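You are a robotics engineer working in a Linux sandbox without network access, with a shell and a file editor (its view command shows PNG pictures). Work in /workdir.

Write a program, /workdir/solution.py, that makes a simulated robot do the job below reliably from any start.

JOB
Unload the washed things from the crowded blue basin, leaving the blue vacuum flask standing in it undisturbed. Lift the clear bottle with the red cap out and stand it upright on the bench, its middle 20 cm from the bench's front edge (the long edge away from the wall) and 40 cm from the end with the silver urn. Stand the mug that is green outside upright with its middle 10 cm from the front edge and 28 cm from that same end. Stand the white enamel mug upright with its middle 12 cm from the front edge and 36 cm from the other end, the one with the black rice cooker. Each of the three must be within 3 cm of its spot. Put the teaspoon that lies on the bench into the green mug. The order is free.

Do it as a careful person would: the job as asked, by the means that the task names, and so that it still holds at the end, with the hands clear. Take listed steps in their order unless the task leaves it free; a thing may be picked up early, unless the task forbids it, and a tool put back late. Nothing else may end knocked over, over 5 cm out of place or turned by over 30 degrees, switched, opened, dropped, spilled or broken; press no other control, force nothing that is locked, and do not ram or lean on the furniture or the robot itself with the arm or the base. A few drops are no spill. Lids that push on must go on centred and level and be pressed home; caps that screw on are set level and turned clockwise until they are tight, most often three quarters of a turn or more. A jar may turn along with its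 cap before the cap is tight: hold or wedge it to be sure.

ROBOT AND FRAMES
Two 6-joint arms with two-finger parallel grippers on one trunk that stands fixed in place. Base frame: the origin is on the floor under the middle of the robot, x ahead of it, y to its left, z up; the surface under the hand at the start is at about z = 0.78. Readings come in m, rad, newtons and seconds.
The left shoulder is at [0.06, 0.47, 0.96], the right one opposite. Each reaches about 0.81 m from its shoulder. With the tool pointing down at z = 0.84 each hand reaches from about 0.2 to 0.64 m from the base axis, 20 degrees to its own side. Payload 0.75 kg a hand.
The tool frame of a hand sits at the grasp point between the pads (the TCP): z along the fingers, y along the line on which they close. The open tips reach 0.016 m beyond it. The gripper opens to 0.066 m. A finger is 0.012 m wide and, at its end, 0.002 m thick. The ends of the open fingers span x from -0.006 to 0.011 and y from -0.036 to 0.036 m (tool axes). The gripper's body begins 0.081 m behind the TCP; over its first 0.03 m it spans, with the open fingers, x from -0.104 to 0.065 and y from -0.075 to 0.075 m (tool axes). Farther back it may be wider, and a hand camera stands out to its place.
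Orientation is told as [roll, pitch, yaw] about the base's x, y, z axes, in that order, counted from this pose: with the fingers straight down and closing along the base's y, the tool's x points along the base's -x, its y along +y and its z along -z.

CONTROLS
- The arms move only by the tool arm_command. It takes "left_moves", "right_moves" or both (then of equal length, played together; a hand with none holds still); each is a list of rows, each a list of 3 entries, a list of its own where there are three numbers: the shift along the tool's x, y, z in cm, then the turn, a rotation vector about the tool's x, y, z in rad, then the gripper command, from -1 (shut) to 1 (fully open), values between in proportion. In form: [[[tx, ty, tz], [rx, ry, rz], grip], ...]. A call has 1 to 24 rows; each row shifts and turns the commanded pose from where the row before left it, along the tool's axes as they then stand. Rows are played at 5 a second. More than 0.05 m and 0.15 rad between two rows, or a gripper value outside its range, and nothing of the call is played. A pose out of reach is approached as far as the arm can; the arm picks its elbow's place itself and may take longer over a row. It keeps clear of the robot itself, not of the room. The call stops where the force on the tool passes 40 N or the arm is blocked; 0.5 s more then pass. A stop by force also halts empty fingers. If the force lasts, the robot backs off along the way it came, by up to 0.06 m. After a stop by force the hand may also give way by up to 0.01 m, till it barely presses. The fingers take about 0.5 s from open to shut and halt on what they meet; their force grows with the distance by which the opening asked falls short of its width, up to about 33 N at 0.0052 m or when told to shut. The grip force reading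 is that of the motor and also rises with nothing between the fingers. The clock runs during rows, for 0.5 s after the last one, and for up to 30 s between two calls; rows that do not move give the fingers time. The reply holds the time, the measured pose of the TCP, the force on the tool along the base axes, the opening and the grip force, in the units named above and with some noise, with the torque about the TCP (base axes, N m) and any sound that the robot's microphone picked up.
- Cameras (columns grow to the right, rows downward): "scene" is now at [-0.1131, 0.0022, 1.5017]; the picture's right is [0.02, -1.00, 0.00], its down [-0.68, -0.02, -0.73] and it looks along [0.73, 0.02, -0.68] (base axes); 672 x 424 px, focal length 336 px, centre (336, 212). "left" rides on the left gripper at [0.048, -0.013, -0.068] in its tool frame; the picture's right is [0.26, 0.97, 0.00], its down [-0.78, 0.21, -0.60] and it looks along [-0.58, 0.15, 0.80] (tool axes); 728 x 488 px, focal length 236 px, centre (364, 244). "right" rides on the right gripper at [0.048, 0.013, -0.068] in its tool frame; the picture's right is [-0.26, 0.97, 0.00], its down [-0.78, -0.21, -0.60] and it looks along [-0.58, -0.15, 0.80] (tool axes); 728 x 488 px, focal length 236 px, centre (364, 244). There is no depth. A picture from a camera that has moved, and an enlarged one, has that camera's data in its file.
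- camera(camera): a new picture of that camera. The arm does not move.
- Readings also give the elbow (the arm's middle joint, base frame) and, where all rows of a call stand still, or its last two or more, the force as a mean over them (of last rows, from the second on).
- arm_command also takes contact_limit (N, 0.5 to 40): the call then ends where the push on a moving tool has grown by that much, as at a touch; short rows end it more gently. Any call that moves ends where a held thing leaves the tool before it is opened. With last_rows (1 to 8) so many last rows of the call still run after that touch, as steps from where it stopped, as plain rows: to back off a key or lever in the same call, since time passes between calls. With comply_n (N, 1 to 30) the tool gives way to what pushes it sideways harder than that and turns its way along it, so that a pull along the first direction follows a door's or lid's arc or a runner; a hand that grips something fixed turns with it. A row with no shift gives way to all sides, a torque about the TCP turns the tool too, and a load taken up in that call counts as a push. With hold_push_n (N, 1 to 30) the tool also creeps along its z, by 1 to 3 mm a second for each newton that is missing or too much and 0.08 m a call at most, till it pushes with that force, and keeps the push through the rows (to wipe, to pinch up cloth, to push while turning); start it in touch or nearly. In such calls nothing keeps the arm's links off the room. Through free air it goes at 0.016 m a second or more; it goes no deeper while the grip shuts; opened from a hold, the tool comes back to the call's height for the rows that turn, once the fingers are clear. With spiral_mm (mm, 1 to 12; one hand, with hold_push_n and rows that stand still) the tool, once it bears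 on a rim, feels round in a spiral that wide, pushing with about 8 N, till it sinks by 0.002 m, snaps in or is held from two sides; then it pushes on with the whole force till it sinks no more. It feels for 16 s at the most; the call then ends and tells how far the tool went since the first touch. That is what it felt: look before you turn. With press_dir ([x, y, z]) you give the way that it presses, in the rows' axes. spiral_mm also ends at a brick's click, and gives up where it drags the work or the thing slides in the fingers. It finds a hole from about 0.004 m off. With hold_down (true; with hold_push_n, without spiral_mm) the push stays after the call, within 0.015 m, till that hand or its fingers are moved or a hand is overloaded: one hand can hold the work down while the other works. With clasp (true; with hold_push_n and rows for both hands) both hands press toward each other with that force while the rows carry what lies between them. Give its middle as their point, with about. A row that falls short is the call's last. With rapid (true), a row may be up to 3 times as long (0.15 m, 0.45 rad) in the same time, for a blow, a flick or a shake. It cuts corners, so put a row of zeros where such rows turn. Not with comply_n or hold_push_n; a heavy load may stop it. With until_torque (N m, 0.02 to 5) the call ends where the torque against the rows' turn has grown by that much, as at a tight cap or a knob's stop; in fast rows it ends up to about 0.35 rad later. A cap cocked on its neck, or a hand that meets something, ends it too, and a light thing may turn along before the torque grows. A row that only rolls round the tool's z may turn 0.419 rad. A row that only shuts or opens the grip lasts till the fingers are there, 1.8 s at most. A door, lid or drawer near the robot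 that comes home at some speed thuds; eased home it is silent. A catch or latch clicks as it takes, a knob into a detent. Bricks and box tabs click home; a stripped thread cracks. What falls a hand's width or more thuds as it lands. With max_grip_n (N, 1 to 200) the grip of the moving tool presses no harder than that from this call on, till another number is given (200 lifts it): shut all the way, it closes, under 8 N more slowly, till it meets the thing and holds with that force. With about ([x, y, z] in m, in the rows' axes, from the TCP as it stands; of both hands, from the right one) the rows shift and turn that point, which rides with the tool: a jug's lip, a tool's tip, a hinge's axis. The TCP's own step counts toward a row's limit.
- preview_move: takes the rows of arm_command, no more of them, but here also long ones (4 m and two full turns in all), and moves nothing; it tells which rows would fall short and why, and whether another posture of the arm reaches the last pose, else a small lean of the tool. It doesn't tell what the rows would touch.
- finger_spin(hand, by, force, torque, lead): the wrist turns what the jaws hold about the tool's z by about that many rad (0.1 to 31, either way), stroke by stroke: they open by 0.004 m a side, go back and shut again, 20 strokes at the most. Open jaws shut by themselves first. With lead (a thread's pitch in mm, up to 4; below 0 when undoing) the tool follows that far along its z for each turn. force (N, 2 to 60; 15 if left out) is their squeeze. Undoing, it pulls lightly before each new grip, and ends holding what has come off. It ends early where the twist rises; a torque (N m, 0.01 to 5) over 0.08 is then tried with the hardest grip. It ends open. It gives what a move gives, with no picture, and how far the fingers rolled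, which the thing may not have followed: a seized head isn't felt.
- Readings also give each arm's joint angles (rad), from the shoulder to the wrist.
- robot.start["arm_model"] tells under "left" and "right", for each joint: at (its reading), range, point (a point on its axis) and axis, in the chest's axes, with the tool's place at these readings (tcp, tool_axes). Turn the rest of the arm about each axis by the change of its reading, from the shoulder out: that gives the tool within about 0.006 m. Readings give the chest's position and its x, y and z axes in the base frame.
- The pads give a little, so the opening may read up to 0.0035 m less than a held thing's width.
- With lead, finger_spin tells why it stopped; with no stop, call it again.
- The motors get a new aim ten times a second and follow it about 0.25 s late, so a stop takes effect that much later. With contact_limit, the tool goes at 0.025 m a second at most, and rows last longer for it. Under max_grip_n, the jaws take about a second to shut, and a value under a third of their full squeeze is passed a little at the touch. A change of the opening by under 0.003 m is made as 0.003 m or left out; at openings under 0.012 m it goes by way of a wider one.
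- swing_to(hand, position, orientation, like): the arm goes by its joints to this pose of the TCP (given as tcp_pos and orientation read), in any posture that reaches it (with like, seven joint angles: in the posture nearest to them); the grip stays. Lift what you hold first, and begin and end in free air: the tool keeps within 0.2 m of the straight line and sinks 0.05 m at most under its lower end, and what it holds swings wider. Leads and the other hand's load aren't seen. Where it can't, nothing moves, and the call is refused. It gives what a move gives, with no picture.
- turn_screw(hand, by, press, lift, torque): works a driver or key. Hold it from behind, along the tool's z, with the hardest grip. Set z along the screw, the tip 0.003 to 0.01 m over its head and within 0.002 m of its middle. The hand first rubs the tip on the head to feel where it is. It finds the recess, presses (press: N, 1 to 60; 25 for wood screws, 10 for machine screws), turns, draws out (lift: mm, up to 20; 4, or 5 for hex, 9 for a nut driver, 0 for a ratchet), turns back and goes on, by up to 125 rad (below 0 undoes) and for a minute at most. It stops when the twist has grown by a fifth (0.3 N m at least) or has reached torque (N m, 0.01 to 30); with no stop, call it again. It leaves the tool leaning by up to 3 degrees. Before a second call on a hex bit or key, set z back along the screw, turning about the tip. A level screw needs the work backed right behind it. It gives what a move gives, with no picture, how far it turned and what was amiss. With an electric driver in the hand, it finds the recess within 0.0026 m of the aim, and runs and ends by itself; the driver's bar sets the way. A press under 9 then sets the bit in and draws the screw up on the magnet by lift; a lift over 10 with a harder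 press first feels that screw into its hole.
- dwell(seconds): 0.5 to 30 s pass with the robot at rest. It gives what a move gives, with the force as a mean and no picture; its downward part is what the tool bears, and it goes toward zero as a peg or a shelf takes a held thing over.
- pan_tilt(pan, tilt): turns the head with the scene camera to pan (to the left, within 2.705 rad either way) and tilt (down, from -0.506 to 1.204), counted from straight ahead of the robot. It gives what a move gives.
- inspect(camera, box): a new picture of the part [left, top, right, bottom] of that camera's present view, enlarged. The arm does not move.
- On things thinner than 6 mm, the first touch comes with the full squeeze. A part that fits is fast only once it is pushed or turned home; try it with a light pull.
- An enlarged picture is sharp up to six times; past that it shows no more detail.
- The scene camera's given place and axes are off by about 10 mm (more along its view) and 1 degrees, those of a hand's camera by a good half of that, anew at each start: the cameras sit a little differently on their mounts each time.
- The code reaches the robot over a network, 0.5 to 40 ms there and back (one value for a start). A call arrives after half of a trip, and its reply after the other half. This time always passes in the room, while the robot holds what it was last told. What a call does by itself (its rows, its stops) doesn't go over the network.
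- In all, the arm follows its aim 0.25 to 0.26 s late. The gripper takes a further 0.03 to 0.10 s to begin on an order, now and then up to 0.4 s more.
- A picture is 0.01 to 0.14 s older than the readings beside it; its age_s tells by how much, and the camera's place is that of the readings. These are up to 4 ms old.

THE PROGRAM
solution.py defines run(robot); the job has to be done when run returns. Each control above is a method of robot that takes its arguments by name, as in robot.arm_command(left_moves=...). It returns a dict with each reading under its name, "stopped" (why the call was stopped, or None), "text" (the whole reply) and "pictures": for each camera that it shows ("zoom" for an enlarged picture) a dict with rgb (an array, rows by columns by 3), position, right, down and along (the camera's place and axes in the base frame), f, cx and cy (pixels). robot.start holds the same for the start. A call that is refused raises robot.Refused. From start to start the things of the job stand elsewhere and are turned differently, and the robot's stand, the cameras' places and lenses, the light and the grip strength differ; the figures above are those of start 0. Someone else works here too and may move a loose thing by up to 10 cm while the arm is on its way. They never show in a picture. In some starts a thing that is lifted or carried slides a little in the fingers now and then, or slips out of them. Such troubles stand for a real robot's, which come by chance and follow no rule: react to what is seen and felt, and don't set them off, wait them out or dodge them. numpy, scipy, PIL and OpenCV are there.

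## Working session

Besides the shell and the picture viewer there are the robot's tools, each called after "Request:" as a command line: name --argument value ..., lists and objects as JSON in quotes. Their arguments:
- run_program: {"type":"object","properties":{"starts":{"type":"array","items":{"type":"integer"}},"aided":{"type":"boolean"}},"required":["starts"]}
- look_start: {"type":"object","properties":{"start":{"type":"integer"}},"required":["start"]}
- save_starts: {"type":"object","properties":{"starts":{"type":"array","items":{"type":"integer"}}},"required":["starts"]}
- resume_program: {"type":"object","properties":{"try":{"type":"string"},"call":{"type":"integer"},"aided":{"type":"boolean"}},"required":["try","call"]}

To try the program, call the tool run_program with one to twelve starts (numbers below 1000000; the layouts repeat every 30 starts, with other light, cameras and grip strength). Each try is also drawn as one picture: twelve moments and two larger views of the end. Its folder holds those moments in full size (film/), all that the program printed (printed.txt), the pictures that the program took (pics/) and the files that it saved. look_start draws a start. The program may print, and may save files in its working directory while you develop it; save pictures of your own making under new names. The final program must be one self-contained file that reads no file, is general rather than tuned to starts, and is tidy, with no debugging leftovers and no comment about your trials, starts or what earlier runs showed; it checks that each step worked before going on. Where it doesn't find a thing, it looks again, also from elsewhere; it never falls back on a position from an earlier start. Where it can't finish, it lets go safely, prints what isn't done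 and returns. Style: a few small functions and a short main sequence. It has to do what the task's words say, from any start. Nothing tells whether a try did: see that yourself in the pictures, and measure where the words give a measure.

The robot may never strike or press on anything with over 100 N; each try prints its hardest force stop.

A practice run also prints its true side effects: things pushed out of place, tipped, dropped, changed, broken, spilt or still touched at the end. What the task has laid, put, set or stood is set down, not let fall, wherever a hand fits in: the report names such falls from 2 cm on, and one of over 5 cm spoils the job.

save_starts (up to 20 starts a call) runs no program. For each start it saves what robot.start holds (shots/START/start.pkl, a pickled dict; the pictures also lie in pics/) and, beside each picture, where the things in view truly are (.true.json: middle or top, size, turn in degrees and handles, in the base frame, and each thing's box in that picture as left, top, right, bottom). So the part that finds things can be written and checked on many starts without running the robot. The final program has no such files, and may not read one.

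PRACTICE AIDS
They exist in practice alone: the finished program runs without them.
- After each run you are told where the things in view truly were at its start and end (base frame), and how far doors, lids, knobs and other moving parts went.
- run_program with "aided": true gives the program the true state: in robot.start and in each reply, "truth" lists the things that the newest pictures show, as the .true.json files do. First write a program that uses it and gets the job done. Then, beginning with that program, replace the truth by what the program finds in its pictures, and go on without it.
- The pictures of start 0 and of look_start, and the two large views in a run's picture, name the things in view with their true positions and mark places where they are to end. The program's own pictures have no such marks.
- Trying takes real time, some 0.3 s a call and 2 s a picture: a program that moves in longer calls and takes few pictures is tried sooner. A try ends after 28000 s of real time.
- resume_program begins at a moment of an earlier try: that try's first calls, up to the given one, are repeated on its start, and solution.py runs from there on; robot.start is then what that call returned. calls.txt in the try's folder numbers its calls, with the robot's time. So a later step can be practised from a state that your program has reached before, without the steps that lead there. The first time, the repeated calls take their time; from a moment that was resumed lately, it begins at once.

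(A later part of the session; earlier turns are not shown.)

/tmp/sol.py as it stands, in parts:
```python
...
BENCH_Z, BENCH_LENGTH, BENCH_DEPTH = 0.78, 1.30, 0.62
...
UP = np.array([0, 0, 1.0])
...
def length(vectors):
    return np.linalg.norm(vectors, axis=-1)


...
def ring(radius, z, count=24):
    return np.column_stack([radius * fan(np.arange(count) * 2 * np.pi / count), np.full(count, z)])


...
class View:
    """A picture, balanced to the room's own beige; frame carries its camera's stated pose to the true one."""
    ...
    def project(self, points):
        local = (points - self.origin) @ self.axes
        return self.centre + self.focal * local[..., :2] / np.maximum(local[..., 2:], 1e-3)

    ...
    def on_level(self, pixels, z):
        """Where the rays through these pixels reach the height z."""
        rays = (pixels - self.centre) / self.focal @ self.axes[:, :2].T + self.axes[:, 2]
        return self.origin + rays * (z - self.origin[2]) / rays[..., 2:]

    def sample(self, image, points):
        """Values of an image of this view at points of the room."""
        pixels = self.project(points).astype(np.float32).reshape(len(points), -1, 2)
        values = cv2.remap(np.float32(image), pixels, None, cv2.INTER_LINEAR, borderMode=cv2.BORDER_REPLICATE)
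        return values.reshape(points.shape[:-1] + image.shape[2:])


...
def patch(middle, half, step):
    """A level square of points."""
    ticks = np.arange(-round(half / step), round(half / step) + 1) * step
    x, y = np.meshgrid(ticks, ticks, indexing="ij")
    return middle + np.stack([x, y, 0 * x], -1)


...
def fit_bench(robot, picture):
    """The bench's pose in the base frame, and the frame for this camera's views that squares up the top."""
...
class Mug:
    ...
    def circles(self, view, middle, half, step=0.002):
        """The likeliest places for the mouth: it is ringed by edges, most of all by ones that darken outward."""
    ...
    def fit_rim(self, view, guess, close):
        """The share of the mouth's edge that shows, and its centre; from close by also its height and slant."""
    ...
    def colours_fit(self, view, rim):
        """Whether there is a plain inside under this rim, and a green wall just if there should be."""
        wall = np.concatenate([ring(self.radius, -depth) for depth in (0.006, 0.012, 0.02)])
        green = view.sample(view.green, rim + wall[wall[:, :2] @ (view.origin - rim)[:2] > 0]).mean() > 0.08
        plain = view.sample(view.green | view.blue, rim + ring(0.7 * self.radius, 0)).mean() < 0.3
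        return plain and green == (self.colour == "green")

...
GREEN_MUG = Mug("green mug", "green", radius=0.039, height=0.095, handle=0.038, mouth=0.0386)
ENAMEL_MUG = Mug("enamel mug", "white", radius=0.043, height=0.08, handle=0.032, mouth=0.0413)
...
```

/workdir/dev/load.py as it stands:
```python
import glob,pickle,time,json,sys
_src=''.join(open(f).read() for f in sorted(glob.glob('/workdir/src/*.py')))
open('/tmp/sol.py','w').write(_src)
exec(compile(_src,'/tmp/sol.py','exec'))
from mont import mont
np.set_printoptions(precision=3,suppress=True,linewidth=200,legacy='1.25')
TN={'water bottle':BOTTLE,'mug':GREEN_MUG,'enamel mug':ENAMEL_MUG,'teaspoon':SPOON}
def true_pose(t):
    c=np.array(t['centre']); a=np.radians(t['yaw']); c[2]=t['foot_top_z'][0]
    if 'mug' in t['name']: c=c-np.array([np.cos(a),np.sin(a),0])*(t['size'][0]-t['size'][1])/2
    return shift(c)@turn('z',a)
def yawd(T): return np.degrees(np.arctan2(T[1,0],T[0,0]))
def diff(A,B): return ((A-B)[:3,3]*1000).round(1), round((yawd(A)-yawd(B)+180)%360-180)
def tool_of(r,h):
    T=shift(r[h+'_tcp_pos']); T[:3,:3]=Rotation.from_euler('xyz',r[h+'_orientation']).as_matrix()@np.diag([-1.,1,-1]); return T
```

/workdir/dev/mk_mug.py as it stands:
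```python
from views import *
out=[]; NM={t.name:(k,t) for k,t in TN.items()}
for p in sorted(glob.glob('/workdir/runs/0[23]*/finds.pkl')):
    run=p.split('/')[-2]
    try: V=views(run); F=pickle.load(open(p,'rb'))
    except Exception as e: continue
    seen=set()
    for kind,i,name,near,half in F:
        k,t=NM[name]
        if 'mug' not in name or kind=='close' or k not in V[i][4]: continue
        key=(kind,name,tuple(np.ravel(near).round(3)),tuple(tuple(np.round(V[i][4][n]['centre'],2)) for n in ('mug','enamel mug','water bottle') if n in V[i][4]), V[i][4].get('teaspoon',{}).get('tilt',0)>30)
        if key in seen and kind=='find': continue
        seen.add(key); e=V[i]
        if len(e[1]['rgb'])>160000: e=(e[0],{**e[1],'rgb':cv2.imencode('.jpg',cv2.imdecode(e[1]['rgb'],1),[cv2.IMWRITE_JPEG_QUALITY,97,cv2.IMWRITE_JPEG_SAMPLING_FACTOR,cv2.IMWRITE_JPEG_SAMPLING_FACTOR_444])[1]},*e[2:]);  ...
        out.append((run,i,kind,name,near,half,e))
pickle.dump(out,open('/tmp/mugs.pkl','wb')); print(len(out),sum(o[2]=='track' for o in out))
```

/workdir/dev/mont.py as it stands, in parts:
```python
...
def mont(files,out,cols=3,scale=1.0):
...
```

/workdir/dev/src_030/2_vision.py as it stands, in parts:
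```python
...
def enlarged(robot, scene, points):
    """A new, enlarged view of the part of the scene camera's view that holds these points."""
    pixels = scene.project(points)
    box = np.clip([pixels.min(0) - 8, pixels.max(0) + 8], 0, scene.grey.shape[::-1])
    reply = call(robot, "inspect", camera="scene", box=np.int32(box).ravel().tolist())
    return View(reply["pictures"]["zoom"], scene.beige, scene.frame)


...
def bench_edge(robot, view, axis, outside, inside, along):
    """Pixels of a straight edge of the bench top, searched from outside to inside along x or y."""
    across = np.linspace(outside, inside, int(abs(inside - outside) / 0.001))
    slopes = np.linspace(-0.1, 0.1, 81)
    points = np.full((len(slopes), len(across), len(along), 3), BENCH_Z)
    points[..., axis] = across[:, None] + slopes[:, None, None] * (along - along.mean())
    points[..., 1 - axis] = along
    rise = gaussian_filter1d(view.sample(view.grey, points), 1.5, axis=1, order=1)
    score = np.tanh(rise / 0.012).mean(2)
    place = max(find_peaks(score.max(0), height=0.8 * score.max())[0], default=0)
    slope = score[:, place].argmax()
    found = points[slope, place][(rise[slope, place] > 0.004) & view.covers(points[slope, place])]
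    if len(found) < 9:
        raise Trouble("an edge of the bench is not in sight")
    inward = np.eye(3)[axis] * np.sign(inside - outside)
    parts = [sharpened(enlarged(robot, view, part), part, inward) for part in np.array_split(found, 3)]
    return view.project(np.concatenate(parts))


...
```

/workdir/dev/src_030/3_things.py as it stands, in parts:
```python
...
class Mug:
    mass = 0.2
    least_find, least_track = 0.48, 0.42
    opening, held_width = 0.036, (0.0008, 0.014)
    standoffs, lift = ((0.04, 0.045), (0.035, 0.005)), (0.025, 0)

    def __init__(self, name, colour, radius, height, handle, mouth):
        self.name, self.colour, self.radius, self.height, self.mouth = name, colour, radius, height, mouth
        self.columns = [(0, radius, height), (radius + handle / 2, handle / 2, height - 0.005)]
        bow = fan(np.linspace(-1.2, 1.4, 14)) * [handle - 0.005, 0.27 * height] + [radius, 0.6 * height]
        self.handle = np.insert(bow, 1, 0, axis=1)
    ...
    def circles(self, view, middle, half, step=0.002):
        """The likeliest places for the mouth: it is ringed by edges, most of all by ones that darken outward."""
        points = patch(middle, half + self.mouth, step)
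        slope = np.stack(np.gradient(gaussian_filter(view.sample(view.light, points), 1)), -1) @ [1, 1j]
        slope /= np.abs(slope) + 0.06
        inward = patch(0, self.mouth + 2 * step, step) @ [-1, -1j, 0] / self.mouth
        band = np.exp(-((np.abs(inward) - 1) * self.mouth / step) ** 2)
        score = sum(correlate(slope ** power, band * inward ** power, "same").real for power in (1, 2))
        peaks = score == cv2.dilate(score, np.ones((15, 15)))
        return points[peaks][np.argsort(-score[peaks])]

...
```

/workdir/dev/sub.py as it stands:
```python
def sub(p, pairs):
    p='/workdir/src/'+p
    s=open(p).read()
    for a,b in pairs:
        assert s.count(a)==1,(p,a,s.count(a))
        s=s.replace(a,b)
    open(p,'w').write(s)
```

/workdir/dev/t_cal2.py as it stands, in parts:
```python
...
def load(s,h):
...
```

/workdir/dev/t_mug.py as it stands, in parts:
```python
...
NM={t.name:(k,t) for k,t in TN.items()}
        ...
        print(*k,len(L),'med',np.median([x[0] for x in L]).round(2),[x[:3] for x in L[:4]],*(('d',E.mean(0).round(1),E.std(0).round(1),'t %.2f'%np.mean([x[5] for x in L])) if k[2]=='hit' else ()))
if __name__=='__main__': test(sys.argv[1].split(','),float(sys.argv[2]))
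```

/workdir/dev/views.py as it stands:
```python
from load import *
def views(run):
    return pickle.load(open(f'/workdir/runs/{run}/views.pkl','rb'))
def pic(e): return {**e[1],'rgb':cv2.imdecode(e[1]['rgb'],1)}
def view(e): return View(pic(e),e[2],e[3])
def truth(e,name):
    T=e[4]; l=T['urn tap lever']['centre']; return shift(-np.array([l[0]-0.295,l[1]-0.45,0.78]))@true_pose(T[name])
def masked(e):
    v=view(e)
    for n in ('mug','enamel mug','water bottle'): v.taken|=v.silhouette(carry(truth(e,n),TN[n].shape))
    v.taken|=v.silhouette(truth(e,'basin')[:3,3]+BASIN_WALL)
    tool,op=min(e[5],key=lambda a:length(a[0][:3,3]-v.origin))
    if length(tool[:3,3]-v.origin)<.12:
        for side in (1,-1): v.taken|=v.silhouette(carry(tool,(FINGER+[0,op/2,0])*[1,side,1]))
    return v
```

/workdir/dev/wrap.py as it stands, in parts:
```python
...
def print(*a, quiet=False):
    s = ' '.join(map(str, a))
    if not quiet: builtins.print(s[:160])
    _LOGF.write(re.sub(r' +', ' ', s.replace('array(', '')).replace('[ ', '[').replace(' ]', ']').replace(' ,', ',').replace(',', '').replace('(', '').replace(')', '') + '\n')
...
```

View /tmp/m.png

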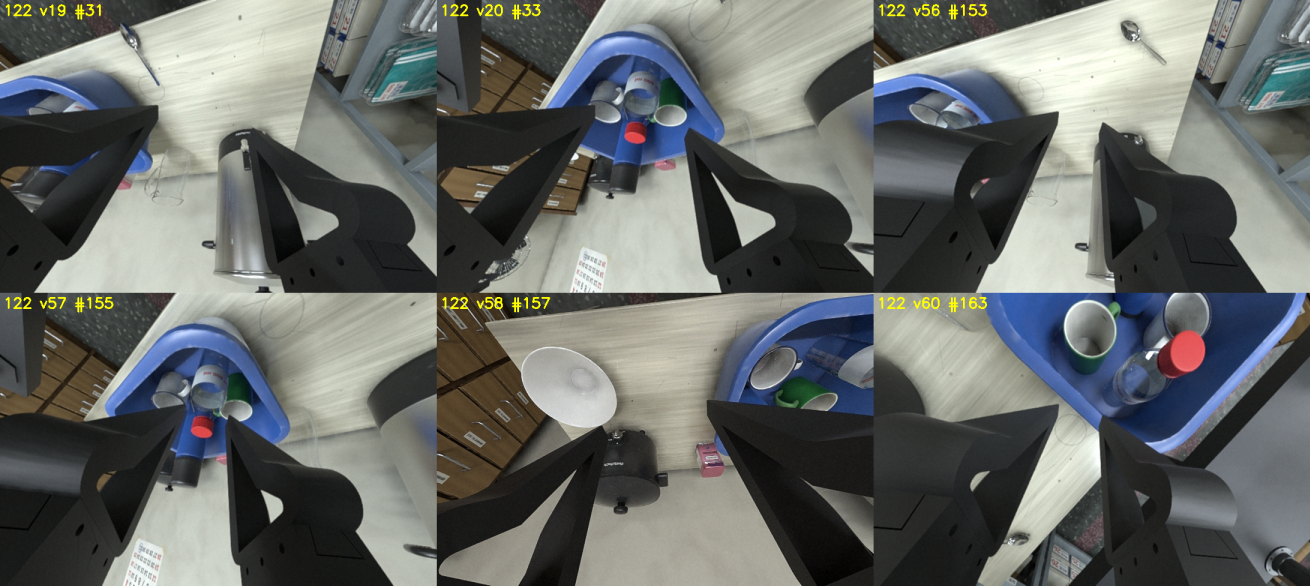

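```bash
cd /workdir/dev; cat > /tmp/d.py <<'E'
from views import *
V=views('031_start122'); F=pickle.load(open('/workdir/runs/031_start122/finds.pkl','rb'))
t=GREEN_MUG
for kind,i,name,near,half in F:
    if i in (57,58,60,61,62) and name==t.name:
        v=view(V[i]); T=truth(V[i],'mug'); print(i,near,half,'true',T[:3,3],'eye',v.origin)
        for c in t.circles(v,near+t.height*UP,half)[:5]: print('  ',c,t.colours_fit(v,c),*t.fit_rim(v,c,False),*t.fit_rim(v,c,True))
        c=T[:3,3]+t.height*UP; print('  T',t.colours_fit(v,c),*t.fit_rim(v,c,False),*t.fit_rim(v,c,True))
E
cp /tmp/d.py d1.py; python d1.py
```

```text
57 [0.18 0.   0.  ] 0.19 true [0.213 0.076 0.004] eye [-0.006  0.229  0.32 ]
   [ 0.25  -0.08   0.095] False 0.5694444444444444 [ 0.248 -0.08   0.095] 0.7361111111111112 [ 0.268 -0.102  0.079]
   [0.216 0.07  0.095] True 0.4583333333333333 [0.216 0.073 0.095] 0.7777777777777778 [0.207 0.078 0.105]
   [ 0.11  -0.058  0.095] False 0.5138888888888888 [ 0.109 -0.056  0.095] 0.5555555555555556 [ 0.106 -0.041  0.108]
   [ 0.214 -0.042  0.095] False 0.3055555555555556 [ 0.211 -0.042  0.095] 0.5277777777777778 [ 0.248 -0.08   0.065]
   [0.122 0.076 0.095] True 0.2638888888888889 [0.12  0.077 0.095] 0.4861111111111111 [0.132 0.06  0.076]
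  T True 0.5833333333333334 [0.213 0.075 0.099] 0.7777777777777778 [0.207 0.078 0.105]
58 [ 0.17 -0.3   0.  ] 0.19 true [0.213 0.076 0.004] eye [-0.016 -0.316  0.382]
   [ 0.116 -0.082  0.095] False 0.7222222222222222 [ 0.114 -0.082  0.095] 1.0 [ 0.109 -0.091  0.106]
   [ 0.286 -0.194  0.095] False 0.25 [ 0.284 -0.195  0.095] 0.2777777777777778 [-0.011 -0.352  0.368]
   [ 0.032 -0.228  0.095] False 0.125 [ 0.034 -0.229  0.095] 0.18055555555555555 [ 0.009 -0.306  0.288]
   [ 0.206 -0.378  0.095] False 0.1388888888888889 [ 0.207 -0.376  0.095] 0.1527777777777778 [-0.055 -0.317  0.38 ]
   [ 0.388 -0.158  0.095] False 0.2361111111111111 [ 0.39  -0.157  0.095] 0.19444444444444445 [ 0.402 -0.153  0.086]
  T True 0.5694444444444444 [0.214 0.072 0.099] 0.5972222222222222 [0.223 0.09  0.087]
60 [0.212 0.069 0.   ] 0.13 true [0.213 0.076 0.004] eye [0.146 0.191 0.328]
   [0.214 0.071 0.095] False 1.0 [0.212 0.076 0.104] 1.0 [0.212 0.077 0.105]
   [ 0.076 -0.017  0.095] False 0.3611111111111111 [ 0.076 -0.018  0.095] 0.5972222222222222 [ 0.071 -0.045  0.064]
   [0.11  0.075 0.095] False 0.2638888888888889 [0.111 0.075 0.095] 0.4722222222222222 [0.114 0.082 0.117]
   [0.122 0.213 0.095] False 0.19444444444444445 [0.123 0.215 0.095] 0.3055555555555556 [0.12  0.217 0.12 ]
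   [ 0.12  -0.061  0.095] False 0.3194444444444444 [ 0.119 -0.061  0.095] 0.5972222222222222 [ 0.121 -0.048  0.105]
  T False 1.0 [0.212 0.077 0.105] 1.0 [0.212 0.077 0.105]
61 [0.212 0.069 0.   ] 0.13 true [0.213 0.076 0.004] eye [0.208 0.323 0.125]
   [0.134 0.119 0.095] False 0.125 [0.134 0.116 0.095] 0.1527777777777778 [0.168 0.317 0.122]
   [0.096 0.079 0.095] False 0.1111111111111111 [0.097 0.08  0.095] 0.19444444444444445 [0.107 0.108 0.103]
   [0.22  0.129 0.095] False 0.2222222222222222 [0.219 0.139 0.097] 0.25 [0.218 0.141 0.106]
   [0.194 0.009 0.095] False 0.1111111111111111 [0.195 0.009 0.095] 0.18055555555555555 [0.237 0.263 0.119]
   [0.204 0.063 0.095] False 0.09722222222222222 [0.206 0.066 0.095] 0.16666666666666666 [0.241 0.283 0.12 ]
  T False 0.09722222222222222 [0.207 0.077 0.099] 0.2638888888888889 [0.218 0.143 0.108]
62 [0.212 0.069 0.   ] 0.13 true [0.213 0.076 0.004] eye [0.019 0.183 0.287]
   [ 0.11  -0.057  0.095] False 1.0 [ 0.108 -0.047  0.101] 1.0 [ 0.108 -0.048  0.101]
   [0.216 0.071 0.095] True 0.8333333333333334 [0.21  0.076 0.102] 0.8333333333333334 [0.21  0.075 0.102]
   [ 0.216 -0.025  0.095] False 0.3333333333333333 [ 0.216 -0.024  0.095] 0.5277777777777778 [ 0.228 -0.037  0.086]
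   [0.12  0.075 0.095] True 0.2916666666666667 [0.118 0.077 0.095] 0.5694444444444444 [0.126 0.069 0.083]
   [0.148 0.055 0.095] False 0.3611111111111111 [0.146 0.055 0.095] 0.5833333333333334 [0.141 0.059 0.102]
  T True 0.8333333333333334 [0.21  0.076 0.103] 0.8333333333333334 [0.21  0.076 0.102]
```

```bash
cd /workdir/dev; cat > d1.py <<'E'
from views import *
V=views('031_start122'); t=GREEN_MUG
for i in (17,20,57,60,62,69,70):
    v=view(V[i]); rim=truth(V[i],'mug')[:3,3]+t.height*UP
    for depth in (.006,.012,.02,.04):
        w=ring(t.radius,-depth); w=w[w[:,:2]@(v.origin-rim)[:2]>0]
        print(i,depth,np.median(v.sample(v.rgb,rim+w),0).round(),v.sample(v.green,rim+w).mean().round(2),end=' | ')
    print(v.sample(v.green|v.blue,rim+ring(.7*t.radius,0)).mean(), v.beige)
D=pickle.load(open('/tmp/mugs.pkl','rb')); R={}
for run,i,kind,name,near,half,e in D:
    if kind!='track': continue
    t=GREEN_MUG if 'green' in name else ENAMEL_MUG
    v=view(e); rim=truth(e,'mug' if t is GREEN_MUG else name)[:3,3]+t.height*UP
    w=np.concatenate([ring(t.radius,-d) for d in (.006,.012,.02)]); w=w[w[:,:2]@(v.origin-rim)[:2]>0]
    R.setdefault(name,[]).append(v.sample(v.green,rim+w).mean())
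for k in R: print(k,np.percentile(R[k],[0,10,50,90,100]))
E
python d1.py
```

```text
17 0.006 [ 77. 104. 107.] 0.23 | 17 0.012 [ 70.  94. 108.] 0.25 | 17 0.02 [ 89.  99. 114.] 0.2 | 17 0.04 [60. 86. 88.] 0.25 | 0.0 [1.068 1.019 0.914]
20 0.006 [30. 64. 71.] 0.41 | 20 0.012 [29. 59. 52.] 0.42 | 20 0.02 [25. 56. 49.] 0.42 | 20 0.04 [25. 56. 49.] 0.33 | 0.0 [0.997 1.023 0.98 ]
57 0.006 [34. 66. 63.] 0.37 | 57 0.012 [30. 66. 63.] 0.32 | 57 0.02 [27. 60. 60.] 0.3 | 57 0.04 [22. 48. 49.] 0.3 | 0.0 [0.997 1.023 0.98 ]
60 0.006 [39. 68. 73.] 0.0 | 60 0.012 [34. 64. 70.] 0.0 | 60 0.02 [31. 60. 78.] 0.0 | 60 0.04 [31. 52. 75.] 0.0 | 0.0 [0.997 1.023 0.98 ]
62 0.006 [ 40.  70. 109.] 0.33 | 62 0.012 [36. 67. 99.] 0.25 | 62 0.02 [32. 62. 88.] 0.25 | 62 0.04 [28. 56. 78.] 0.25 | 0.0 [0.997 1.023 0.98 ]
69 0.006 [36. 78. 65.] 0.55 | 69 0.012 [33. 76. 68.] 0.42 | 69 0.02 [33. 78. 66.] 0.5 | 69 0.04 [35. 81. 71.] 0.39 | 0.0 [0.997 1.023 0.98 ]
70 0.006 [34. 77. 60.] 0.55 | 70 0.012 [30. 73. 61.] 0.51 | 70 0.02 [32. 71. 64.] 0.48 | 70 0.04 [35. 73. 76.] 0.33 | 0.0 [0.997 1.023 0.98 ]
green mug [0.    0.038 0.28  0.513 0.639]
enamel mug [0. 0. 0. 0. 0.]
```

```bash
cd /workdir/dev; cat > d1.py <<'E'
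from views import *
V=views('031_start122'); t=GREEN_MUG; ims=[]
for i in (60,62):
    v=view(V[i]); rim=truth(V[i],'mug')[:3,3]+t.height*UP
    im=np.uint8(np.clip(v.rgb[...,::-1],0,255)).copy(); m=im.copy(); m[v.green]=(0,255,0)
    w=np.concatenate([ring(t.radius,-d) for d in (.006,.012,.02)]); w=w[w[:,:2]@(v.origin-rim)[:2]>0]
    for p in v.project(rim+w): m[int(p[1]),int(p[0])]=(0,0,255)
    c=v.project(rim).astype(int); f=lambda a: cv2.resize(cv2.getRectSubPix(a,(160,160),tuple(map(float,c))),None,fx=2,fy=2,interpolation=0)
    ims+=[f(im),f(m)]
mont(ims,'/tmp/m.png',4,1)
E
python d1.py
```

```text
(no output)
```

View /tmp/m.png

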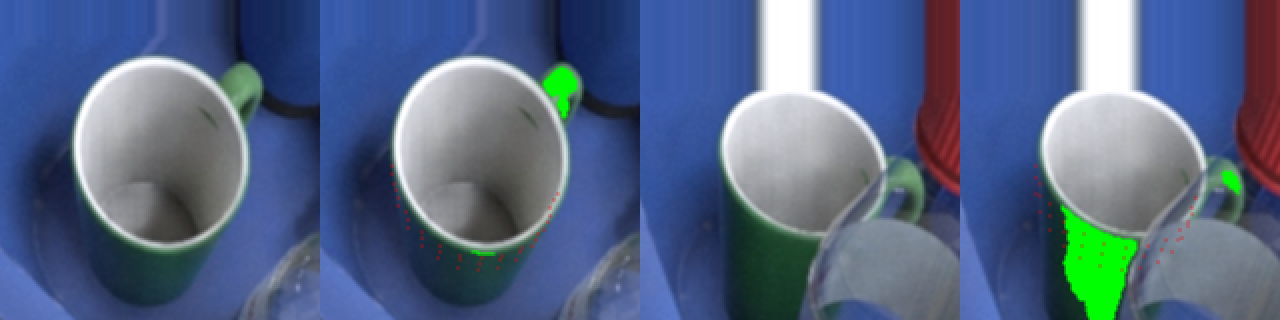

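```bash
cd /workdir/dev; cat > d1.py <<'E'
from t_mug import *
def mk(w1,restrict):
    def circles(self, view, middle, half, step=0.002):
        points = patch(middle, half + self.mouth, step)
        slope = np.stack(np.gradient(gaussian_filter(view.sample(view.light, points), 1)), -1) @ [1, 1j]
        slope /= np.abs(slope) + 0.06
        inward = patch(0, self.mouth + 2 * step, step) @ [-1, -1j, 0] / self.mouth
        band = np.exp(-((np.abs(inward) - 1) * self.mouth / step) ** 2)
        score = sum(w*correlate(slope ** power, band * inward ** power, "same").real for power,w in ((1,w1), (2,1)))
        peaks = score == cv2.dilate(score, np.ones((15, 15)))
        if restrict: peaks&=np.abs(points-middle).max(-1)<half+.005
        return points[peaks][np.argsort(-score[peaks])]
    return circles
# rank of the true circle
for w1 in (1,.5,.25,0):
    c=mk(w1,True); R={}
    for run,i,kind,name,near,half,e in D:
        k,t=NM[name]; T=truth(e,k); cc=near if kind=='find' else near[:3,3]
        if np.abs(T[:2,3]-cc[:2]).max()>(half-.01 if half else .025): continue
        if kind=='find' and hash((run,i))%3: continue
        P=c(t,view(e),cc+t.height*UP,half or .03); d=length((P-T[:3,3])[:,:2])
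        r=np.flatnonzero(d<(.007 if kind=='track' else .012)); R.setdefault((name[:2],kind),[]).append(r[0] if len(r) else 9)
    print(w1,{k:dict(collections.Counter(v)) for k,v in R.items()})
E
PYTHONHASHSEED=0 python d1.py
```

```text
1 {('gr', 'track'): {0: 91, 9: 1, 2: 2, 1: 5}, ('en', 'find'): {0: 46, 1: 21}, ('en', 'track'): {0: 83, 1: 1, 9: 2}, ('gr', 'find'): {0: 65, 1: 3}}
0.5 {('gr', 'track'): {0: 96, 1: 3}, ('en', 'find'): {0: 47, 1: 20}, ('en', 'track'): {0: 82, 1: 1, 9: 3}, ('gr', 'find'): {0: 65, 1: 3}}
0.25 {('gr', 'track'): {0: 99}, ('en', 'find'): {0: 48, 1: 19}, ('en', 'track'): {0: 82, 1: 1, 9: 3}, ('gr', 'find'): {0: 65, 1: 3}}
0 {('gr', 'track'): {0: 99}, ('en', 'find'): {0: 48, 1: 19}, ('en', 'track'): {0: 83, 9: 3}, ('gr', 'find'): {0: 60, 1: 8}}
```

```bash
cd /workdir/dev; cat sub.py; python - <<'E'
from sub import sub
sub('3_things.py',[
('''        """The likeliest places for the mouth: it is ringed by edges, most of all by ones that darken outward."""''','''        """The likeliest places for the mouth: it is ringed by edges, best by ones that darken outward."""'''),
('''        score = sum(correlate(slope ** power, band * inward ** power, "same").real for power in (1, 2))
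        peaks = score == cv2.dilate(score, np.ones((15, 15)))
''','''        score = np.real(correlate(slope ** 2, band * inward ** 2, "same") + correlate(slope, band * inward, "same") / 4)
        peaks = (score == cv2.dilate(score, np.ones((15, 15)))) & (np.abs(points - middle).max(2) < half + 0.01)
''')])
E
(python t_mug.py track 0.004 > /tmp/a.txt &) ; python t_mug.py find 0; sleep 5; cat /tmp/a.txt
```

```text
def sub(p, pairs):
    p='/workdir/src/'+p
    s=open(p).read()
    for a,b in pairs:
        assert s.count(a)==1,(p,a,s.count(a))
        s=s.replace(a,b)
    open(p,'w').write(s)
enamel mug find MISS 1 med 0.12 [(0.12, '25s84', 81)]
enamel mug find edge 47 med 0.78 [(0.86, '23s78', 60), (0.86, '25s78', 55), (0.86, '25s78', 60), (0.85, '23s78', 18)]
enamel mug find false 379 med 0.26 [(0.36, '23s73', 16), (0.36, '31s136', 16), (0.35, '26s65', 16), (0.35, '31s133', 54)]
enamel mug find hit 212 med 0.83 [(0.65, '23s71', 54), (0.65, '31s122', 17), (0.65, '31s135', 17), (0.65, '31s135', 54)] d [ 2.2  0.1 -2.4] [1.8 0.6 2. ] t 0.08
green mug find MISS 1 med 0.0 [(0, '31s122', 59)]
green mug find edge 10 med 0.91 [(1.0, '31s128', 83), (1.0, '31s133', 60), (1.0, '31s148', 48), (0.97, '31s142', 53)]
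green mug find false 416 med 0.0 [(0.33, '23s82', 16), (0.32, '25s69', 16), (0.29, '30s129', 16), (0.28, '31s142', 16)]
green mug find hit 213 med 0.96 [(0.43, '31s122', 17), (0.56, '23s62', 17), (0.57, '23s82', 17), (0.57, '25s88', 17)] d [ 3.6 -0.1 -1.7] [2.2 0.9 2. ] t 0.07
enamel mug track false 2 med 0.37 [(0.43, '24s74', 57), (0.31, '31s142', 62)]
enamel mug track hit 86 med 0.85 [(0.64, '23s84', 67), (0.64, '25s84', 79), (0.72, '23s84', 66), (0.78, '25s85', 62)] d [-0.6  1.7  2.7] [2.  1.6 2.5] t 0.09
green mug track false 3 med 0.28 [(0.39, '23s72', 57), (0.28, '31s123', 56), (0.21, '23s80', 52)]
green mug track hit 99 med 0.92 [(0.72, '31s136', 83), (0.75, '31s136', 99), (0.76, '31s136', 65), (0.78, '31s136', 84)] d [ 0.1 -1.9  1.4] [1.3 1.7 1.5] t 0.08
```

```bash
cd /workdir/dev; head -30 ../runs/031_start128/log.txt | cut -c1-150; python - <<'E'
from views import *
for r in ('031_start128','031_start137'):
    V=views(r); print(r,[(i,e[0],round(e[1]['f'])) for i,e in enumerate(V[:50]) if e[1]['f']<400])
E
```

```text
#3 grip 0 0.0 [5.4 -0.7 -0.9]
#4 grip 0.066 0.066 [6.7 6.3 7.5]
#9 grip 0 0.0 [7.5 -0.4 8.7]
#10 grip 0.066 0.0658 [8.4 -0.4 8.3]
the bench's edges are not clear in the picture
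#28 grip 0 0.0 [-6.9 -1.6 -9.7]
#29 grip 0.066 0.066 [-5.9 -2.0 -10.3]
#33 grip 0 0.0 [-3.0 1.1 -1.5]
#34 grip 0.066 0.0655 [-5.0 0.7 -2.7]
the bench's edges are not clear in the picture
#52 grip 0 0.0 [-2.2 0.5 0.3]
#53 grip 0.066 0.066 [-4.5 -4.7 -7.4]
#57 grip 0 0.0 [-6.5 2.1 -10.7]
#58 grip 0.066 0.066 [-6.2 2.8 -10.3]
#76 v46 find bottle 0.89 [0.145 0.114 0.] 0 true [0.14 0.114 0.004] 180.0 0
#76 v47 find bottle 0.93 [0.145 0.114 0.] 0 true [0.14 0.114 0.004] 180.0 0
#76 v46 find green mug 0.6 [0.246 0.104 0.] -88 true [0.24 0.105 0.004] -90.0 0
#76 v47 find green mug 0.62 [0.247 0.104 0.] -92 true [0.24 0.105 0.004] -90.0 0
#76 v47 find enamel mug 0.74 [0.149 -0.042 0.] 84 true [0.145 -0.042 0.004] 90.0 0
#76 v46 find teaspoon 0.93 [0.029 0.336 0.] -96 true [0.029 0.337 0.] -99.0 0
#76 v48 find teaspoon 0.46 [0.139 -0.462 0.] 10 true [0.029 0.337 0.] -99.0 0
#76 route M 0.65 gap 0.105 strain 0.00 top 0.49 cpu 1.0
#80 route M 0.70 gap 0.082 strain 0.00 top 0.32 cpu 1.1
#83 route M 0.70 gap 0.102 strain 0.00 top 0.39 cpu 1.1
#86 route M 0.39 gap 0.101 strain 0.00 top 0.28 cpu 1.2
#88 route M 0.39 gap 0.084 strain 0.00 top 0.27 cpu 1.0
#91 route M 0.64 gap 0.099 strain 0.00 top 0.35 cpu 1.1
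#95 route M 0.64 gap 0.101 strain 0.00 top 0.37 cpu 1.1
#98 route M 0.72 gap 0.093 strain 0.00 top 0.35 cpu 1.0
#101 route M 0.72 gap 0.081 strain 0.00 top 0.32 cpu 1.0
031_start128 [(0, 5, 236), (1, 11, 236), (2, 13, 341), (15, 30, 236), (16, 35, 236), (17, 37, 341), (30, 54, 236), (31, 59, 236), (32, 61, 341), (45, 73, 341), (49, 80, 236)]
031_start137 [(0, 6, 236), (1, 12, 236), (2, 14, 257), (15, 31, 236), (16, 36, 236), (17, 38, 257), (30, 50, 257), (34, 57, 236), (35, 60, 236), (36, 63, 236), (37, 65, 236), (38, 68, 236), (39, 72, 236), (40, 75, 236), (41, 78, 236), (42, 81, 236), (43, 85, 236), (47, 93, 236), (48, 97, 236), (49, 100, 236)]
```

```bash
cd /workdir/dev; python - <<'E'
from sub import sub
sub('3_things.py',[('least_find, least_track = 0.48, 0.42','least_find, least_track = 0.44, 0.5')])
E
cat > t_bench.py <<'E'
from views import *
import load
class Fake:
    Refused=KeyError
    def __init__(s,V,i): s.V,s.i=V,i
    def inspect(s,**k): s.i+=1; return {'pictures':{'zoom':pic(s.V[s.i])}}
def replay(V,i):
    edges=[]; fits=[]
    be=load.bench_edge; ls=load.least_squares
    def be2(*a): r=be(*a); edges.append(r); return r
    def ls2(*a,**k): r=ls(*a,**k); fits.append(r); return r
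    load.bench_edge,load.least_squares=be2,ls2
    try: res=fit_bench(Fake(V,i),pic(V[i]))
    except Trouble as t: res=None
    load.bench_edge,load.least_squares=be,ls
    return res,edges,fits[-1]
if __name__=='__main__':
  for run in sys.argv[1:]:
    run=run.rstrip('/').split('/')[-1]
    try: V=views(run)
    except Exception: continue
    for i in (2,17,32):
        if V[i][1]['rgb'] is None or V[i+1][1]['f']<600 or V[i][1]['f']>600 or np.ndim(V[i][2]): continue
        res,edges,fit=replay(V,i); parts=np.split(fit.fun*2,np.cumsum([len(e) for e in edges]))
        l=V[-1][4]['urn tap lever']['centre']; x=fit.x
        print(run[9:],i,'ok ' if res else 'BAD','mean %.2f med %.2f'%(np.abs(fit.fun).mean(),np.median(np.abs(fit.fun))),[(len(p),round(np.abs(p).mean(),1),round(np.median(np.abs(p)),1)) for p in parts[:4]],'dz %.1f'%(x[0]*1000),'err',((np.array([x[4]-.65*x[0],x[5]])-[l[0]-.295,l[1]-.45])*1000).round(1))
E
python t_bench.py ../runs/03* ../runs/025*
```

```text
129 2 ok  mean 0.23 med 0.12 [(90, 0.4, 0.4), (70, 0.7, 0.3), (74, 0.5, 0.2), (41, 0.1, 0.1)] dz 5.2 err [-2.2 -2. ]
121 2 ok  mean 0.18 med 0.10 [(90, 0.3, 0.3), (70, 0.2, 0.1), (68, 0.6, 0.2), (37, 0.2, 0.2)] dz -23.7 err [7.7 6.5]
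122 2 ok  mean 0.19 med 0.10 [(89, 0.4, 0.4), (70, 0.6, 0.3), (68, 0.1, 0.1), (44, 0.5, 0.1)] dz -0.6 err [3.2 8.9]
123 2 ok  mean 0.26 med 0.13 [(90, 0.4, 0.4), (70, 0.9, 0.3), (71, 0.5, 0.3), (39, 0.1, 0.1)] dz 8.2 err [-21.9  -5.4]
128 2 BAD mean 1.29 med 0.48 [(90, 0.9, 0.9), (70, 6.5, 0.5), (70, 1.4, 1.1), (29, 1.5, 1.4)] dz -7.3 err [22.9 -5.6]
128 17 BAD mean 1.63 med 0.57 [(90, 1.1, 1.0), (70, 8.2, 0.8), (71, 1.8, 1.4), (34, 2.0, 2.0)] dz -10.7 err [ 25.9 -12. ]
128 32 ok  mean 0.22 med 0.11 [(90, 0.4, 0.4), (70, 0.7, 0.3), (71, 0.2, 0.1), (45, 0.5, 0.1)] dz -0.5 err [15.4  7.1]
130 2 ok  mean 0.20 med 0.09 [(90, 0.4, 0.4), (70, 0.3, 0.2), (75, 0.5, 0.1), (35, 0.1, 0.2)] dz 6.4 err [ 3.4 -6.8]
133 2 ok  mean 0.22 med 0.11 [(89, 0.4, 0.4), (70, 0.5, 0.3), (60, 0.2, 0.2), (42, 0.7, 0.2)] dz 4.8 err [-12.4   0.1]
135 2 ok  mean 0.18 med 0.09 [(90, 0.4, 0.4), (70, 0.4, 0.2), (67, 0.4, 0.1), (37, 0.1, 0.1)] dz 5.3 err [-2.   5.5]
136 2 ok  mean 0.31 med 0.14 [(90, 0.4, 0.4), (70, 1.2, 0.6), (69, 0.2, 0.2), (51, 0.6, 0.1)] dz 19.6 err [2.7 2.5]
137 2 BAD mean 1.22 med 0.35 [(90, 0.8, 0.7), (70, 6.5, 0.3), (76, 1.2, 0.4), (27, 1.1, 1.1)] dz -8.9 err [ 6.5 -8.8]
137 17 ok  mean 0.17 med 0.07 [(90, 0.4, 0.4), (70, 0.4, 0.2), (73, 0.4, 0.1), (35, 0.0, 0.0)] dz -5.2 err [0.7 4.5]
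142 2 ok  mean 0.22 med 0.11 [(90, 0.4, 0.4), (70, 0.5, 0.2), (73, 0.6, 0.2), (41, 0.1, 0.1)] dz -6.8 err [-2.2 -7.5]
147 2 ok  mean 0.27 med 0.11 [(90, 0.4, 0.3), (70, 1.1, 0.5), (70, 0.1, 0.1), (48, 0.5, 0.1)] dz 18.8 err [-5.7  2.5]
148 2 ok  mean 0.16 med 0.10 [(90, 0.4, 0.4), (70, 0.3, 0.2), (69, 0.4, 0.1), (35, 0.1, 0.1)] dz -8.0 err [-2.4  4.3]
105 2 ok  mean 0.17 med 0.08 [(90, 0.4, 0.4), (70, 0.4, 0.2), (67, 0.3, 0.1), (37, 0.1, 0.1)] dz 8.1 err [-5.7  3.7]
60 2 ok  mean 0.17 med 0.09 [(90, 0.3, 0.3), (70, 0.4, 0.1), (74, 0.5, 0.2), (38, 0.1, 0.1)] dz -0.9 err [2.3 6. ]
69 2 ok  mean 0.22 med 0.09 [(90, 0.4, 0.4), (70, 0.6, 0.2), (75, 0.5, 0.1), (38, 0.1, 0.1)] dz 8.4 err [-8.3 -4.7]
78 2 ok  mean 0.24 med 0.11 [(90, 0.5, 0.4), (70, 0.8, 0.3), (71, 0.4, 0.2), (43, 0.1, 0.1)] dz -1.9 err [12.5  5.9]
81 2 ok  mean 0.21 med 0.12 [(90, 0.4, 0.4), (70, 0.3, 0.1), (70, 0.6, 0.2), (35, 0.2, 0.2)] dz -4.9 err [-9.7  0.9]
84 2 ok  mean 0.21 med 0.12 [(90, 0.4, 0.4), (70, 0.6, 0.3), (68, 0.4, 0.1), (42, 0.3, 0.2)] dz 5.3 err [ -8.1 -10.1]
85 2 ok  mean 0.18 med 0.10 [(90, 0.4, 0.4), (70, 0.4, 0.1), (72, 0.4, 0.2), (39, 0.1, 0.2)] dz -14.2 err [5.4 3. ]
88 2 ok  mean 0.22 med 0.12 [(90, 0.4, 0.4), (70, 0.8, 0.3), (68, 0.1, 0.1), (42, 0.4, 0.1)] dz -13.8 err [9.  8.9]
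89 2 ok  mean 0.16 med 0.08 [(90, 0.4, 0.4), (70, 0.5, 0.2), (73, 0.3, 0.1), (41, 0.1, 0.1)] dz 6.2 err [14.1  4. ]
93 2 ok  mean 0.19 med 0.10 [(89, 0.4, 0.4), (70, 0.5, 0.2), (68, 0.4, 0.1), (37, 0.1, 0.1)] dz -4.9 err [ 4.5 -2.8]
```

```bash
cd /workdir/dev; cat > d1.py <<'E'
from t_bench import *
ims=[]
for run,i in (('031_start128',2),('031_start128',32),('031_start137',2)):
    V=views(run); res,edges,fit=replay(V,i); v0=View(pic(V[i])); P=v0.on_level(edges[3],BENCH_Z); print(P[[0,-1]],v0.on_level(edges[0],BENCH_Z)[[0,-1]])
    im=pic(V[i])['rgb'][...,::-1]; c=edges[3].mean(0); k=4
    M=np.array([[k,0,640-k*336],[0,k,120-k*c[1]]],float); im=cv2.warpAffine(im,M,(1280,240),flags=cv2.INTER_CUBIC)
    for p in edges[3]: cv2.circle(im,tuple(np.int32(M@[*p,1])),2,(0,0,255),-1)
    ims.append(im)
cv2.imwrite('/tmp/m.png',np.vstack(ims))
E
python d1.py
```

```text
[[ 0.897 -0.365  0.78 ]
 [ 0.933  0.295  0.78 ]] [[ 0.338 -0.5    0.78 ]
 [ 0.322  0.5    0.78 ]]
[[ 0.942 -0.365  0.78 ]
 [ 0.933  0.295  0.78 ]] [[ 0.338 -0.5    0.78 ]
 [ 0.322  0.5    0.78 ]]
[[ 0.901 -0.307  0.78 ]
 [ 0.945  0.342  0.78 ]] [[ 0.328 -0.5    0.78 ]
 [ 0.321  0.5    0.78 ]]
```

View /tmp/m.png

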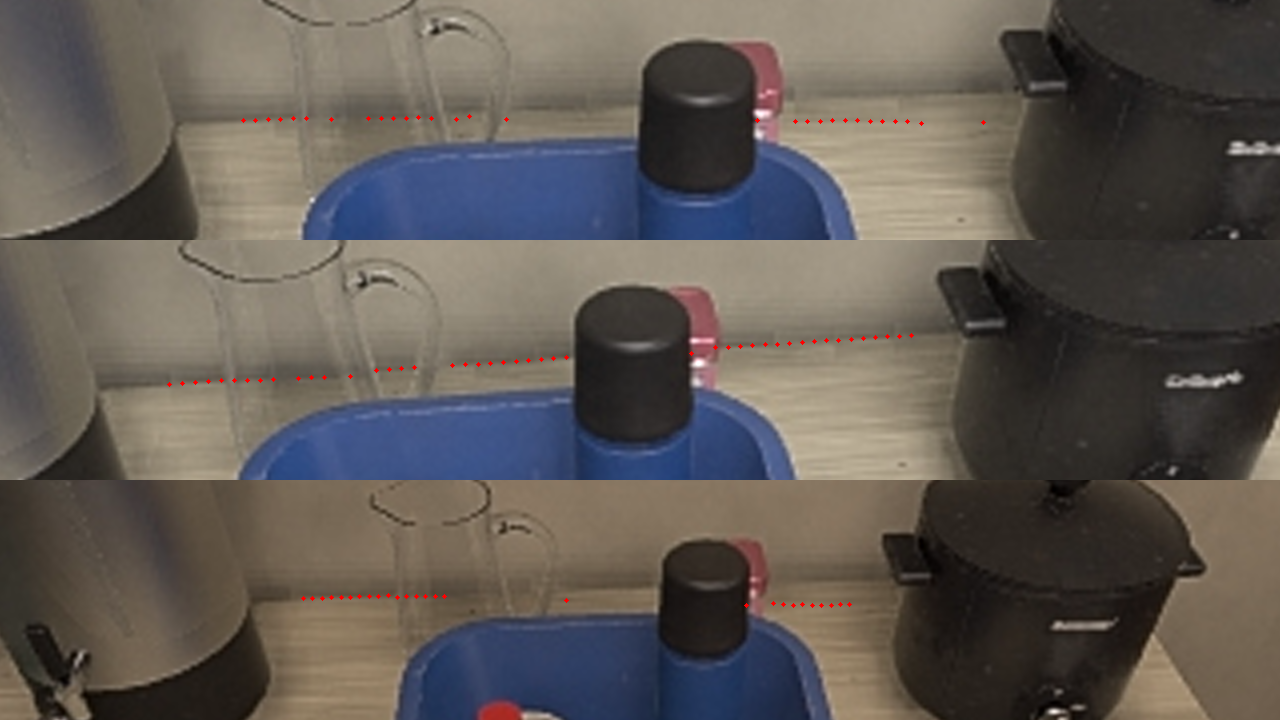

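```bash
cd /workdir/dev; cat > mk_scenes.py <<'E'
from views import *
out=[]
for p in sorted(glob.glob('/workdir/runs/0*/views.pkl')):
    run=p.split('/')[-2]
    try: V=views(run)
    except Exception: continue
    if not V or 'urn tap lever' not in V[-1][4]: continue
    l=V[-1][4]['urn tap lever']['centre']
    for i,e in enumerate(V[:40]):
        if e[1]['f']<600 and e[1]['cx']<350 and not np.ndim(e[2]) and np.allclose(e[3],np.eye(4)):
            try: q=pic(e)
            except Exception: q=e[1]
            out.append((run,i,q,(l[0]-.295,l[1]-.45)))
pickle.dump(out,open('/workdir/dev/scenes.pkl','wb')); print(len(out),len({o[0][3:] for o in out}))
E
python mk_scenes.py; mv scenes.pkl /tmp/scenes.pkl
cat > d1.py <<'E'
from views import *
S=pickle.load(open('/tmp/scenes.pkl','rb'))
def edge(view,axis,outside,inside,along):
    across = np.linspace(outside, inside, int(abs(inside - outside) / 0.001))
    slopes = np.linspace(-0.1, 0.1, 81)
    points = np.full((len(slopes), len(across), len(along), 3), BENCH_Z)
    points[..., axis] = across[:, None] + slopes[:, None, None] * (along - along.mean())
    points[..., 1 - axis] = along
    rise = gaussian_filter1d(view.sample(view.grey, points), 1.5, axis=1, order=1)
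    score = np.tanh(rise / 0.012).mean(2)
    p0 = max(find_peaks(score.max(0), height=0.8 * score.max())[0], default=0); s0=score[:,p0].argmax()
    s1=score.max(1).argmax(); p1=max(find_peaks(score[s1], height=0.8 * score.max())[0], default=0)
    pk=find_peaks(score[s1])[0]; inner=max([score[s1,k] for k in pk if k>p1],default=0)/score.max()
    return across[p1],(abs(p0-p1)>1 or abs(s0-s1)>1),score[s1,p1]/score.max(),inner,score.max(),slopes[s1]
R=[];seen=set()
for run,i,q,(fx,cy) in S:
    if (run[3:],i) in seen: continue
    seen.add((run[3:],i))
    v=View(q); half=.65
    f=edge(v,0,.15,.5,np.linspace(-.5,.5,90)); x=f[0]
    l=edge(v,1,.85,.4,x+np.linspace(.02,.45,70)); y=l[0]-half
    r=edge(v,1,y-half-.08,y-half+.07,x+np.linspace(.02,.47,100))
    b=edge(v,0,x+.62+.08,x+.62-.07,y+np.linspace(-.33,.33,60))
    R.append([f,l,r,b])
    if any(e[1] for e in R[-1]): print(run,i,[e[1] for e in R[-1]],round(b[0]-f[0],3),round(l[0]-r[0],3),b[5],f[5])
R=np.array(R,float); print(len(R))
for k,n in ((2,'chosen/best min'),(3,'inner rival max'),(4,'best min')): print(n,R[:,:,k].min(0) if 'min' in n else np.sort(R[:,:,k],0)[-3:].T)
print('depth',np.percentile(R[:,3,0]-R[:,0,0],[0,50,100]),'len',np.percentile(R[:,1,0]-R[:,2,0],[0,50,100]),'slopes',np.abs(R[:,:,5]).max(0))
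E
python d1.py
```

```text
70 52
008_start14 2 [False, False, True, False] 0.614 1.297 0.012499999999999997 0.0049999999999999906
009_start7 2 [False, False, True, True] 0.619 1.318 -0.007500000000000007 0.0025000000000000022
017_start61 2 [False, False, False, True] 0.664 1.353 0.0049999999999999906 0.0
017_start63 2 [False, False, True, False] 0.627 1.305 0.0325 0.012499999999999997
017_start67 2 [False, False, True, False] 0.636 1.321 -0.0175 -0.012499999999999997
017_start70 2 [False, False, False, True] 0.615 1.307 0.0 0.0
017_start75 2 [False, False, True, False] 0.603 1.268 0.009999999999999995 0.007499999999999993
017_start86 2 [False, False, False, True] 0.614 1.303 -0.012499999999999997 -0.0050000000000000044
022_start87 2 [False, False, True, False] 0.61 1.293 0.012499999999999997 0.0
023_start66 2 [False, False, True, False] 0.597 1.266 0.0025000000000000022 -0.0025000000000000022
023_start80 2 [False, False, True, False] 0.602 1.264 -0.02500000000000001 -0.0050000000000000044
024_start74 2 [False, False, True, False] 0.622 1.306 -0.02500000000000001 -0.010000000000000009
025_start85 2 [False, False, True, False] 0.631 1.329 0.0 0.0025000000000000022
025_start93 2 [False, False, True, False] 0.636 1.322 -0.022500000000000006 -0.007500000000000007
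026_start65 2 [False, False, True, False] 0.655 1.347 0.024999999999999994 0.009999999999999995
026_start92 2 [False, False, True, False] 0.615 1.29 -0.0050000000000000044 0.0
031_start123 2 [False, False, True, False] 0.612 1.289 -0.012499999999999997 -0.0050000000000000044
031_start128 2 [False, False, True, True] 0.606 1.291 -0.015 -0.0175
031_start128 17 [False, False, False, True] 0.61 1.292 -0.03 -0.0175
031_start137 2 [False, False, False, True] 0.621 1.311 -0.010000000000000009 -0.0050000000000000044
031_start148 2 [False, False, True, False] 0.62 1.309 -0.007500000000000007 -0.010000000000000009
55
chosen/best min [0.956 1.    0.976 1.   ]
inner rival max [[0.374 0.38  0.381]
 [0.131 0.133 0.152]
 [0.109 0.115 0.119]
 [0.57  0.623 0.657]]
best min [0.987 0.931 0.545 0.329]
depth [0.573 0.616 0.664] len [1.238 1.303 1.353] slopes [0.028 0.04  0.035 0.05 ]
```

```bash
cd /workdir/dev; sed -i 's/(abs(p0-p1)>1 or abs(s0-s1)>1)/max(abs(p0-p1),abs(s0-s1))/; s/if any(e\[1\] for e in R\[-1\])/if any(e[1]>3 for e in R[-1])/' d1.py; python d1.py | head -12
python - <<'E'
from sub import sub
sub('2_vision.py',[('''    place = max(find_peaks(score.max(0), height=0.8 * score.max())[0], default=0)
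    slope = score[:, place].argmax()
''','''    slope = score.max(1).argmax()
    place = max(find_peaks(score[slope], height=0.85 * score.max())[0], default=0)
''')])
E
python t_bench.py ../runs/031* | cut -c1-32,100-
```

```text
008_start14 2 [0, 0, 7, 0] 0.614 1.297 0.012499999999999997 0.0049999999999999906
009_start7 2 [0, 0, 4, 15] 0.619 1.318 -0.007500000000000007 0.0025000000000000022
017_start61 2 [0, 0, 0, 10] 0.664 1.353 0.0049999999999999906 0.0
017_start63 2 [0, 0, 5, 0] 0.627 1.305 0.0325 0.012499999999999997
017_start67 2 [0, 0, 4, 0] 0.636 1.321 -0.0175 -0.012499999999999997
017_start70 2 [1, 0, 0, 9] 0.615 1.307 0.0 0.0
017_start75 2 [0, 0, 6, 0] 0.603 1.268 0.009999999999999995 0.007499999999999993
017_start86 2 [0, 0, 0, 5] 0.614 1.303 -0.012499999999999997 -0.0050000000000000044
022_start87 2 [0, 0, 7, 0] 0.61 1.293 0.012499999999999997 0.0
023_start66 2 [1, 0, 4, 0] 0.597 1.266 0.0025000000000000022 -0.0025000000000000022
023_start80 2 [0, 0, 6, 0] 0.602 1.264 -0.02500000000000001 -0.0050000000000000044
024_start74 2 [0, 0, 6, 0] 0.622 1.306 -0.02500000000000001 -0.010000000000000009
121 2 ok  mean 0.18 med 0.10 [(93.7 err [7.7 6.5]
122 2 ok  mean 0.19 med 0.10 [(8.6 err [3.2 8.9]
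123 2 ok  mean 0.26 med 0.13 [(92 err [-21.9  -5.4]
128 2 ok  mean 0.29 med 0.13 [(9.3 err [15.6  8.9]
128 17 ok  mean 0.27 med 0.13 [(1.8 err [15.5  9.5]
128 32 ok  mean 0.22 med 0.11 [(0.5 err [15.4  7.1]
130 2 ok  mean 0.20 med 0.09 [(94 err [ 3.4 -6.8]
133 2 ok  mean 0.22 med 0.11 [(88 err [-12.4   0.1]
135 2 ok  mean 0.18 med 0.09 [(93 err [-2.   5.5]
136 2 ok  mean 0.31 med 0.14 [(9.6 err [2.7 2.5]
137 2 ok  mean 0.26 med 0.14 [(9.7 err [2.  5.9]
137 17 ok  mean 0.17 med 0.07 [(5.2 err [0.7 4.5]
142 2 ok  mean 0.22 med 0.11 [(9.8 err [-2.2 -7.5]
147 2 ok  mean 0.27 med 0.11 [(9.8 err [-5.7  2.5]
148 2 ok  mean 0.19 med 0.10 [(9.0 err [-2.4  4.2]
```

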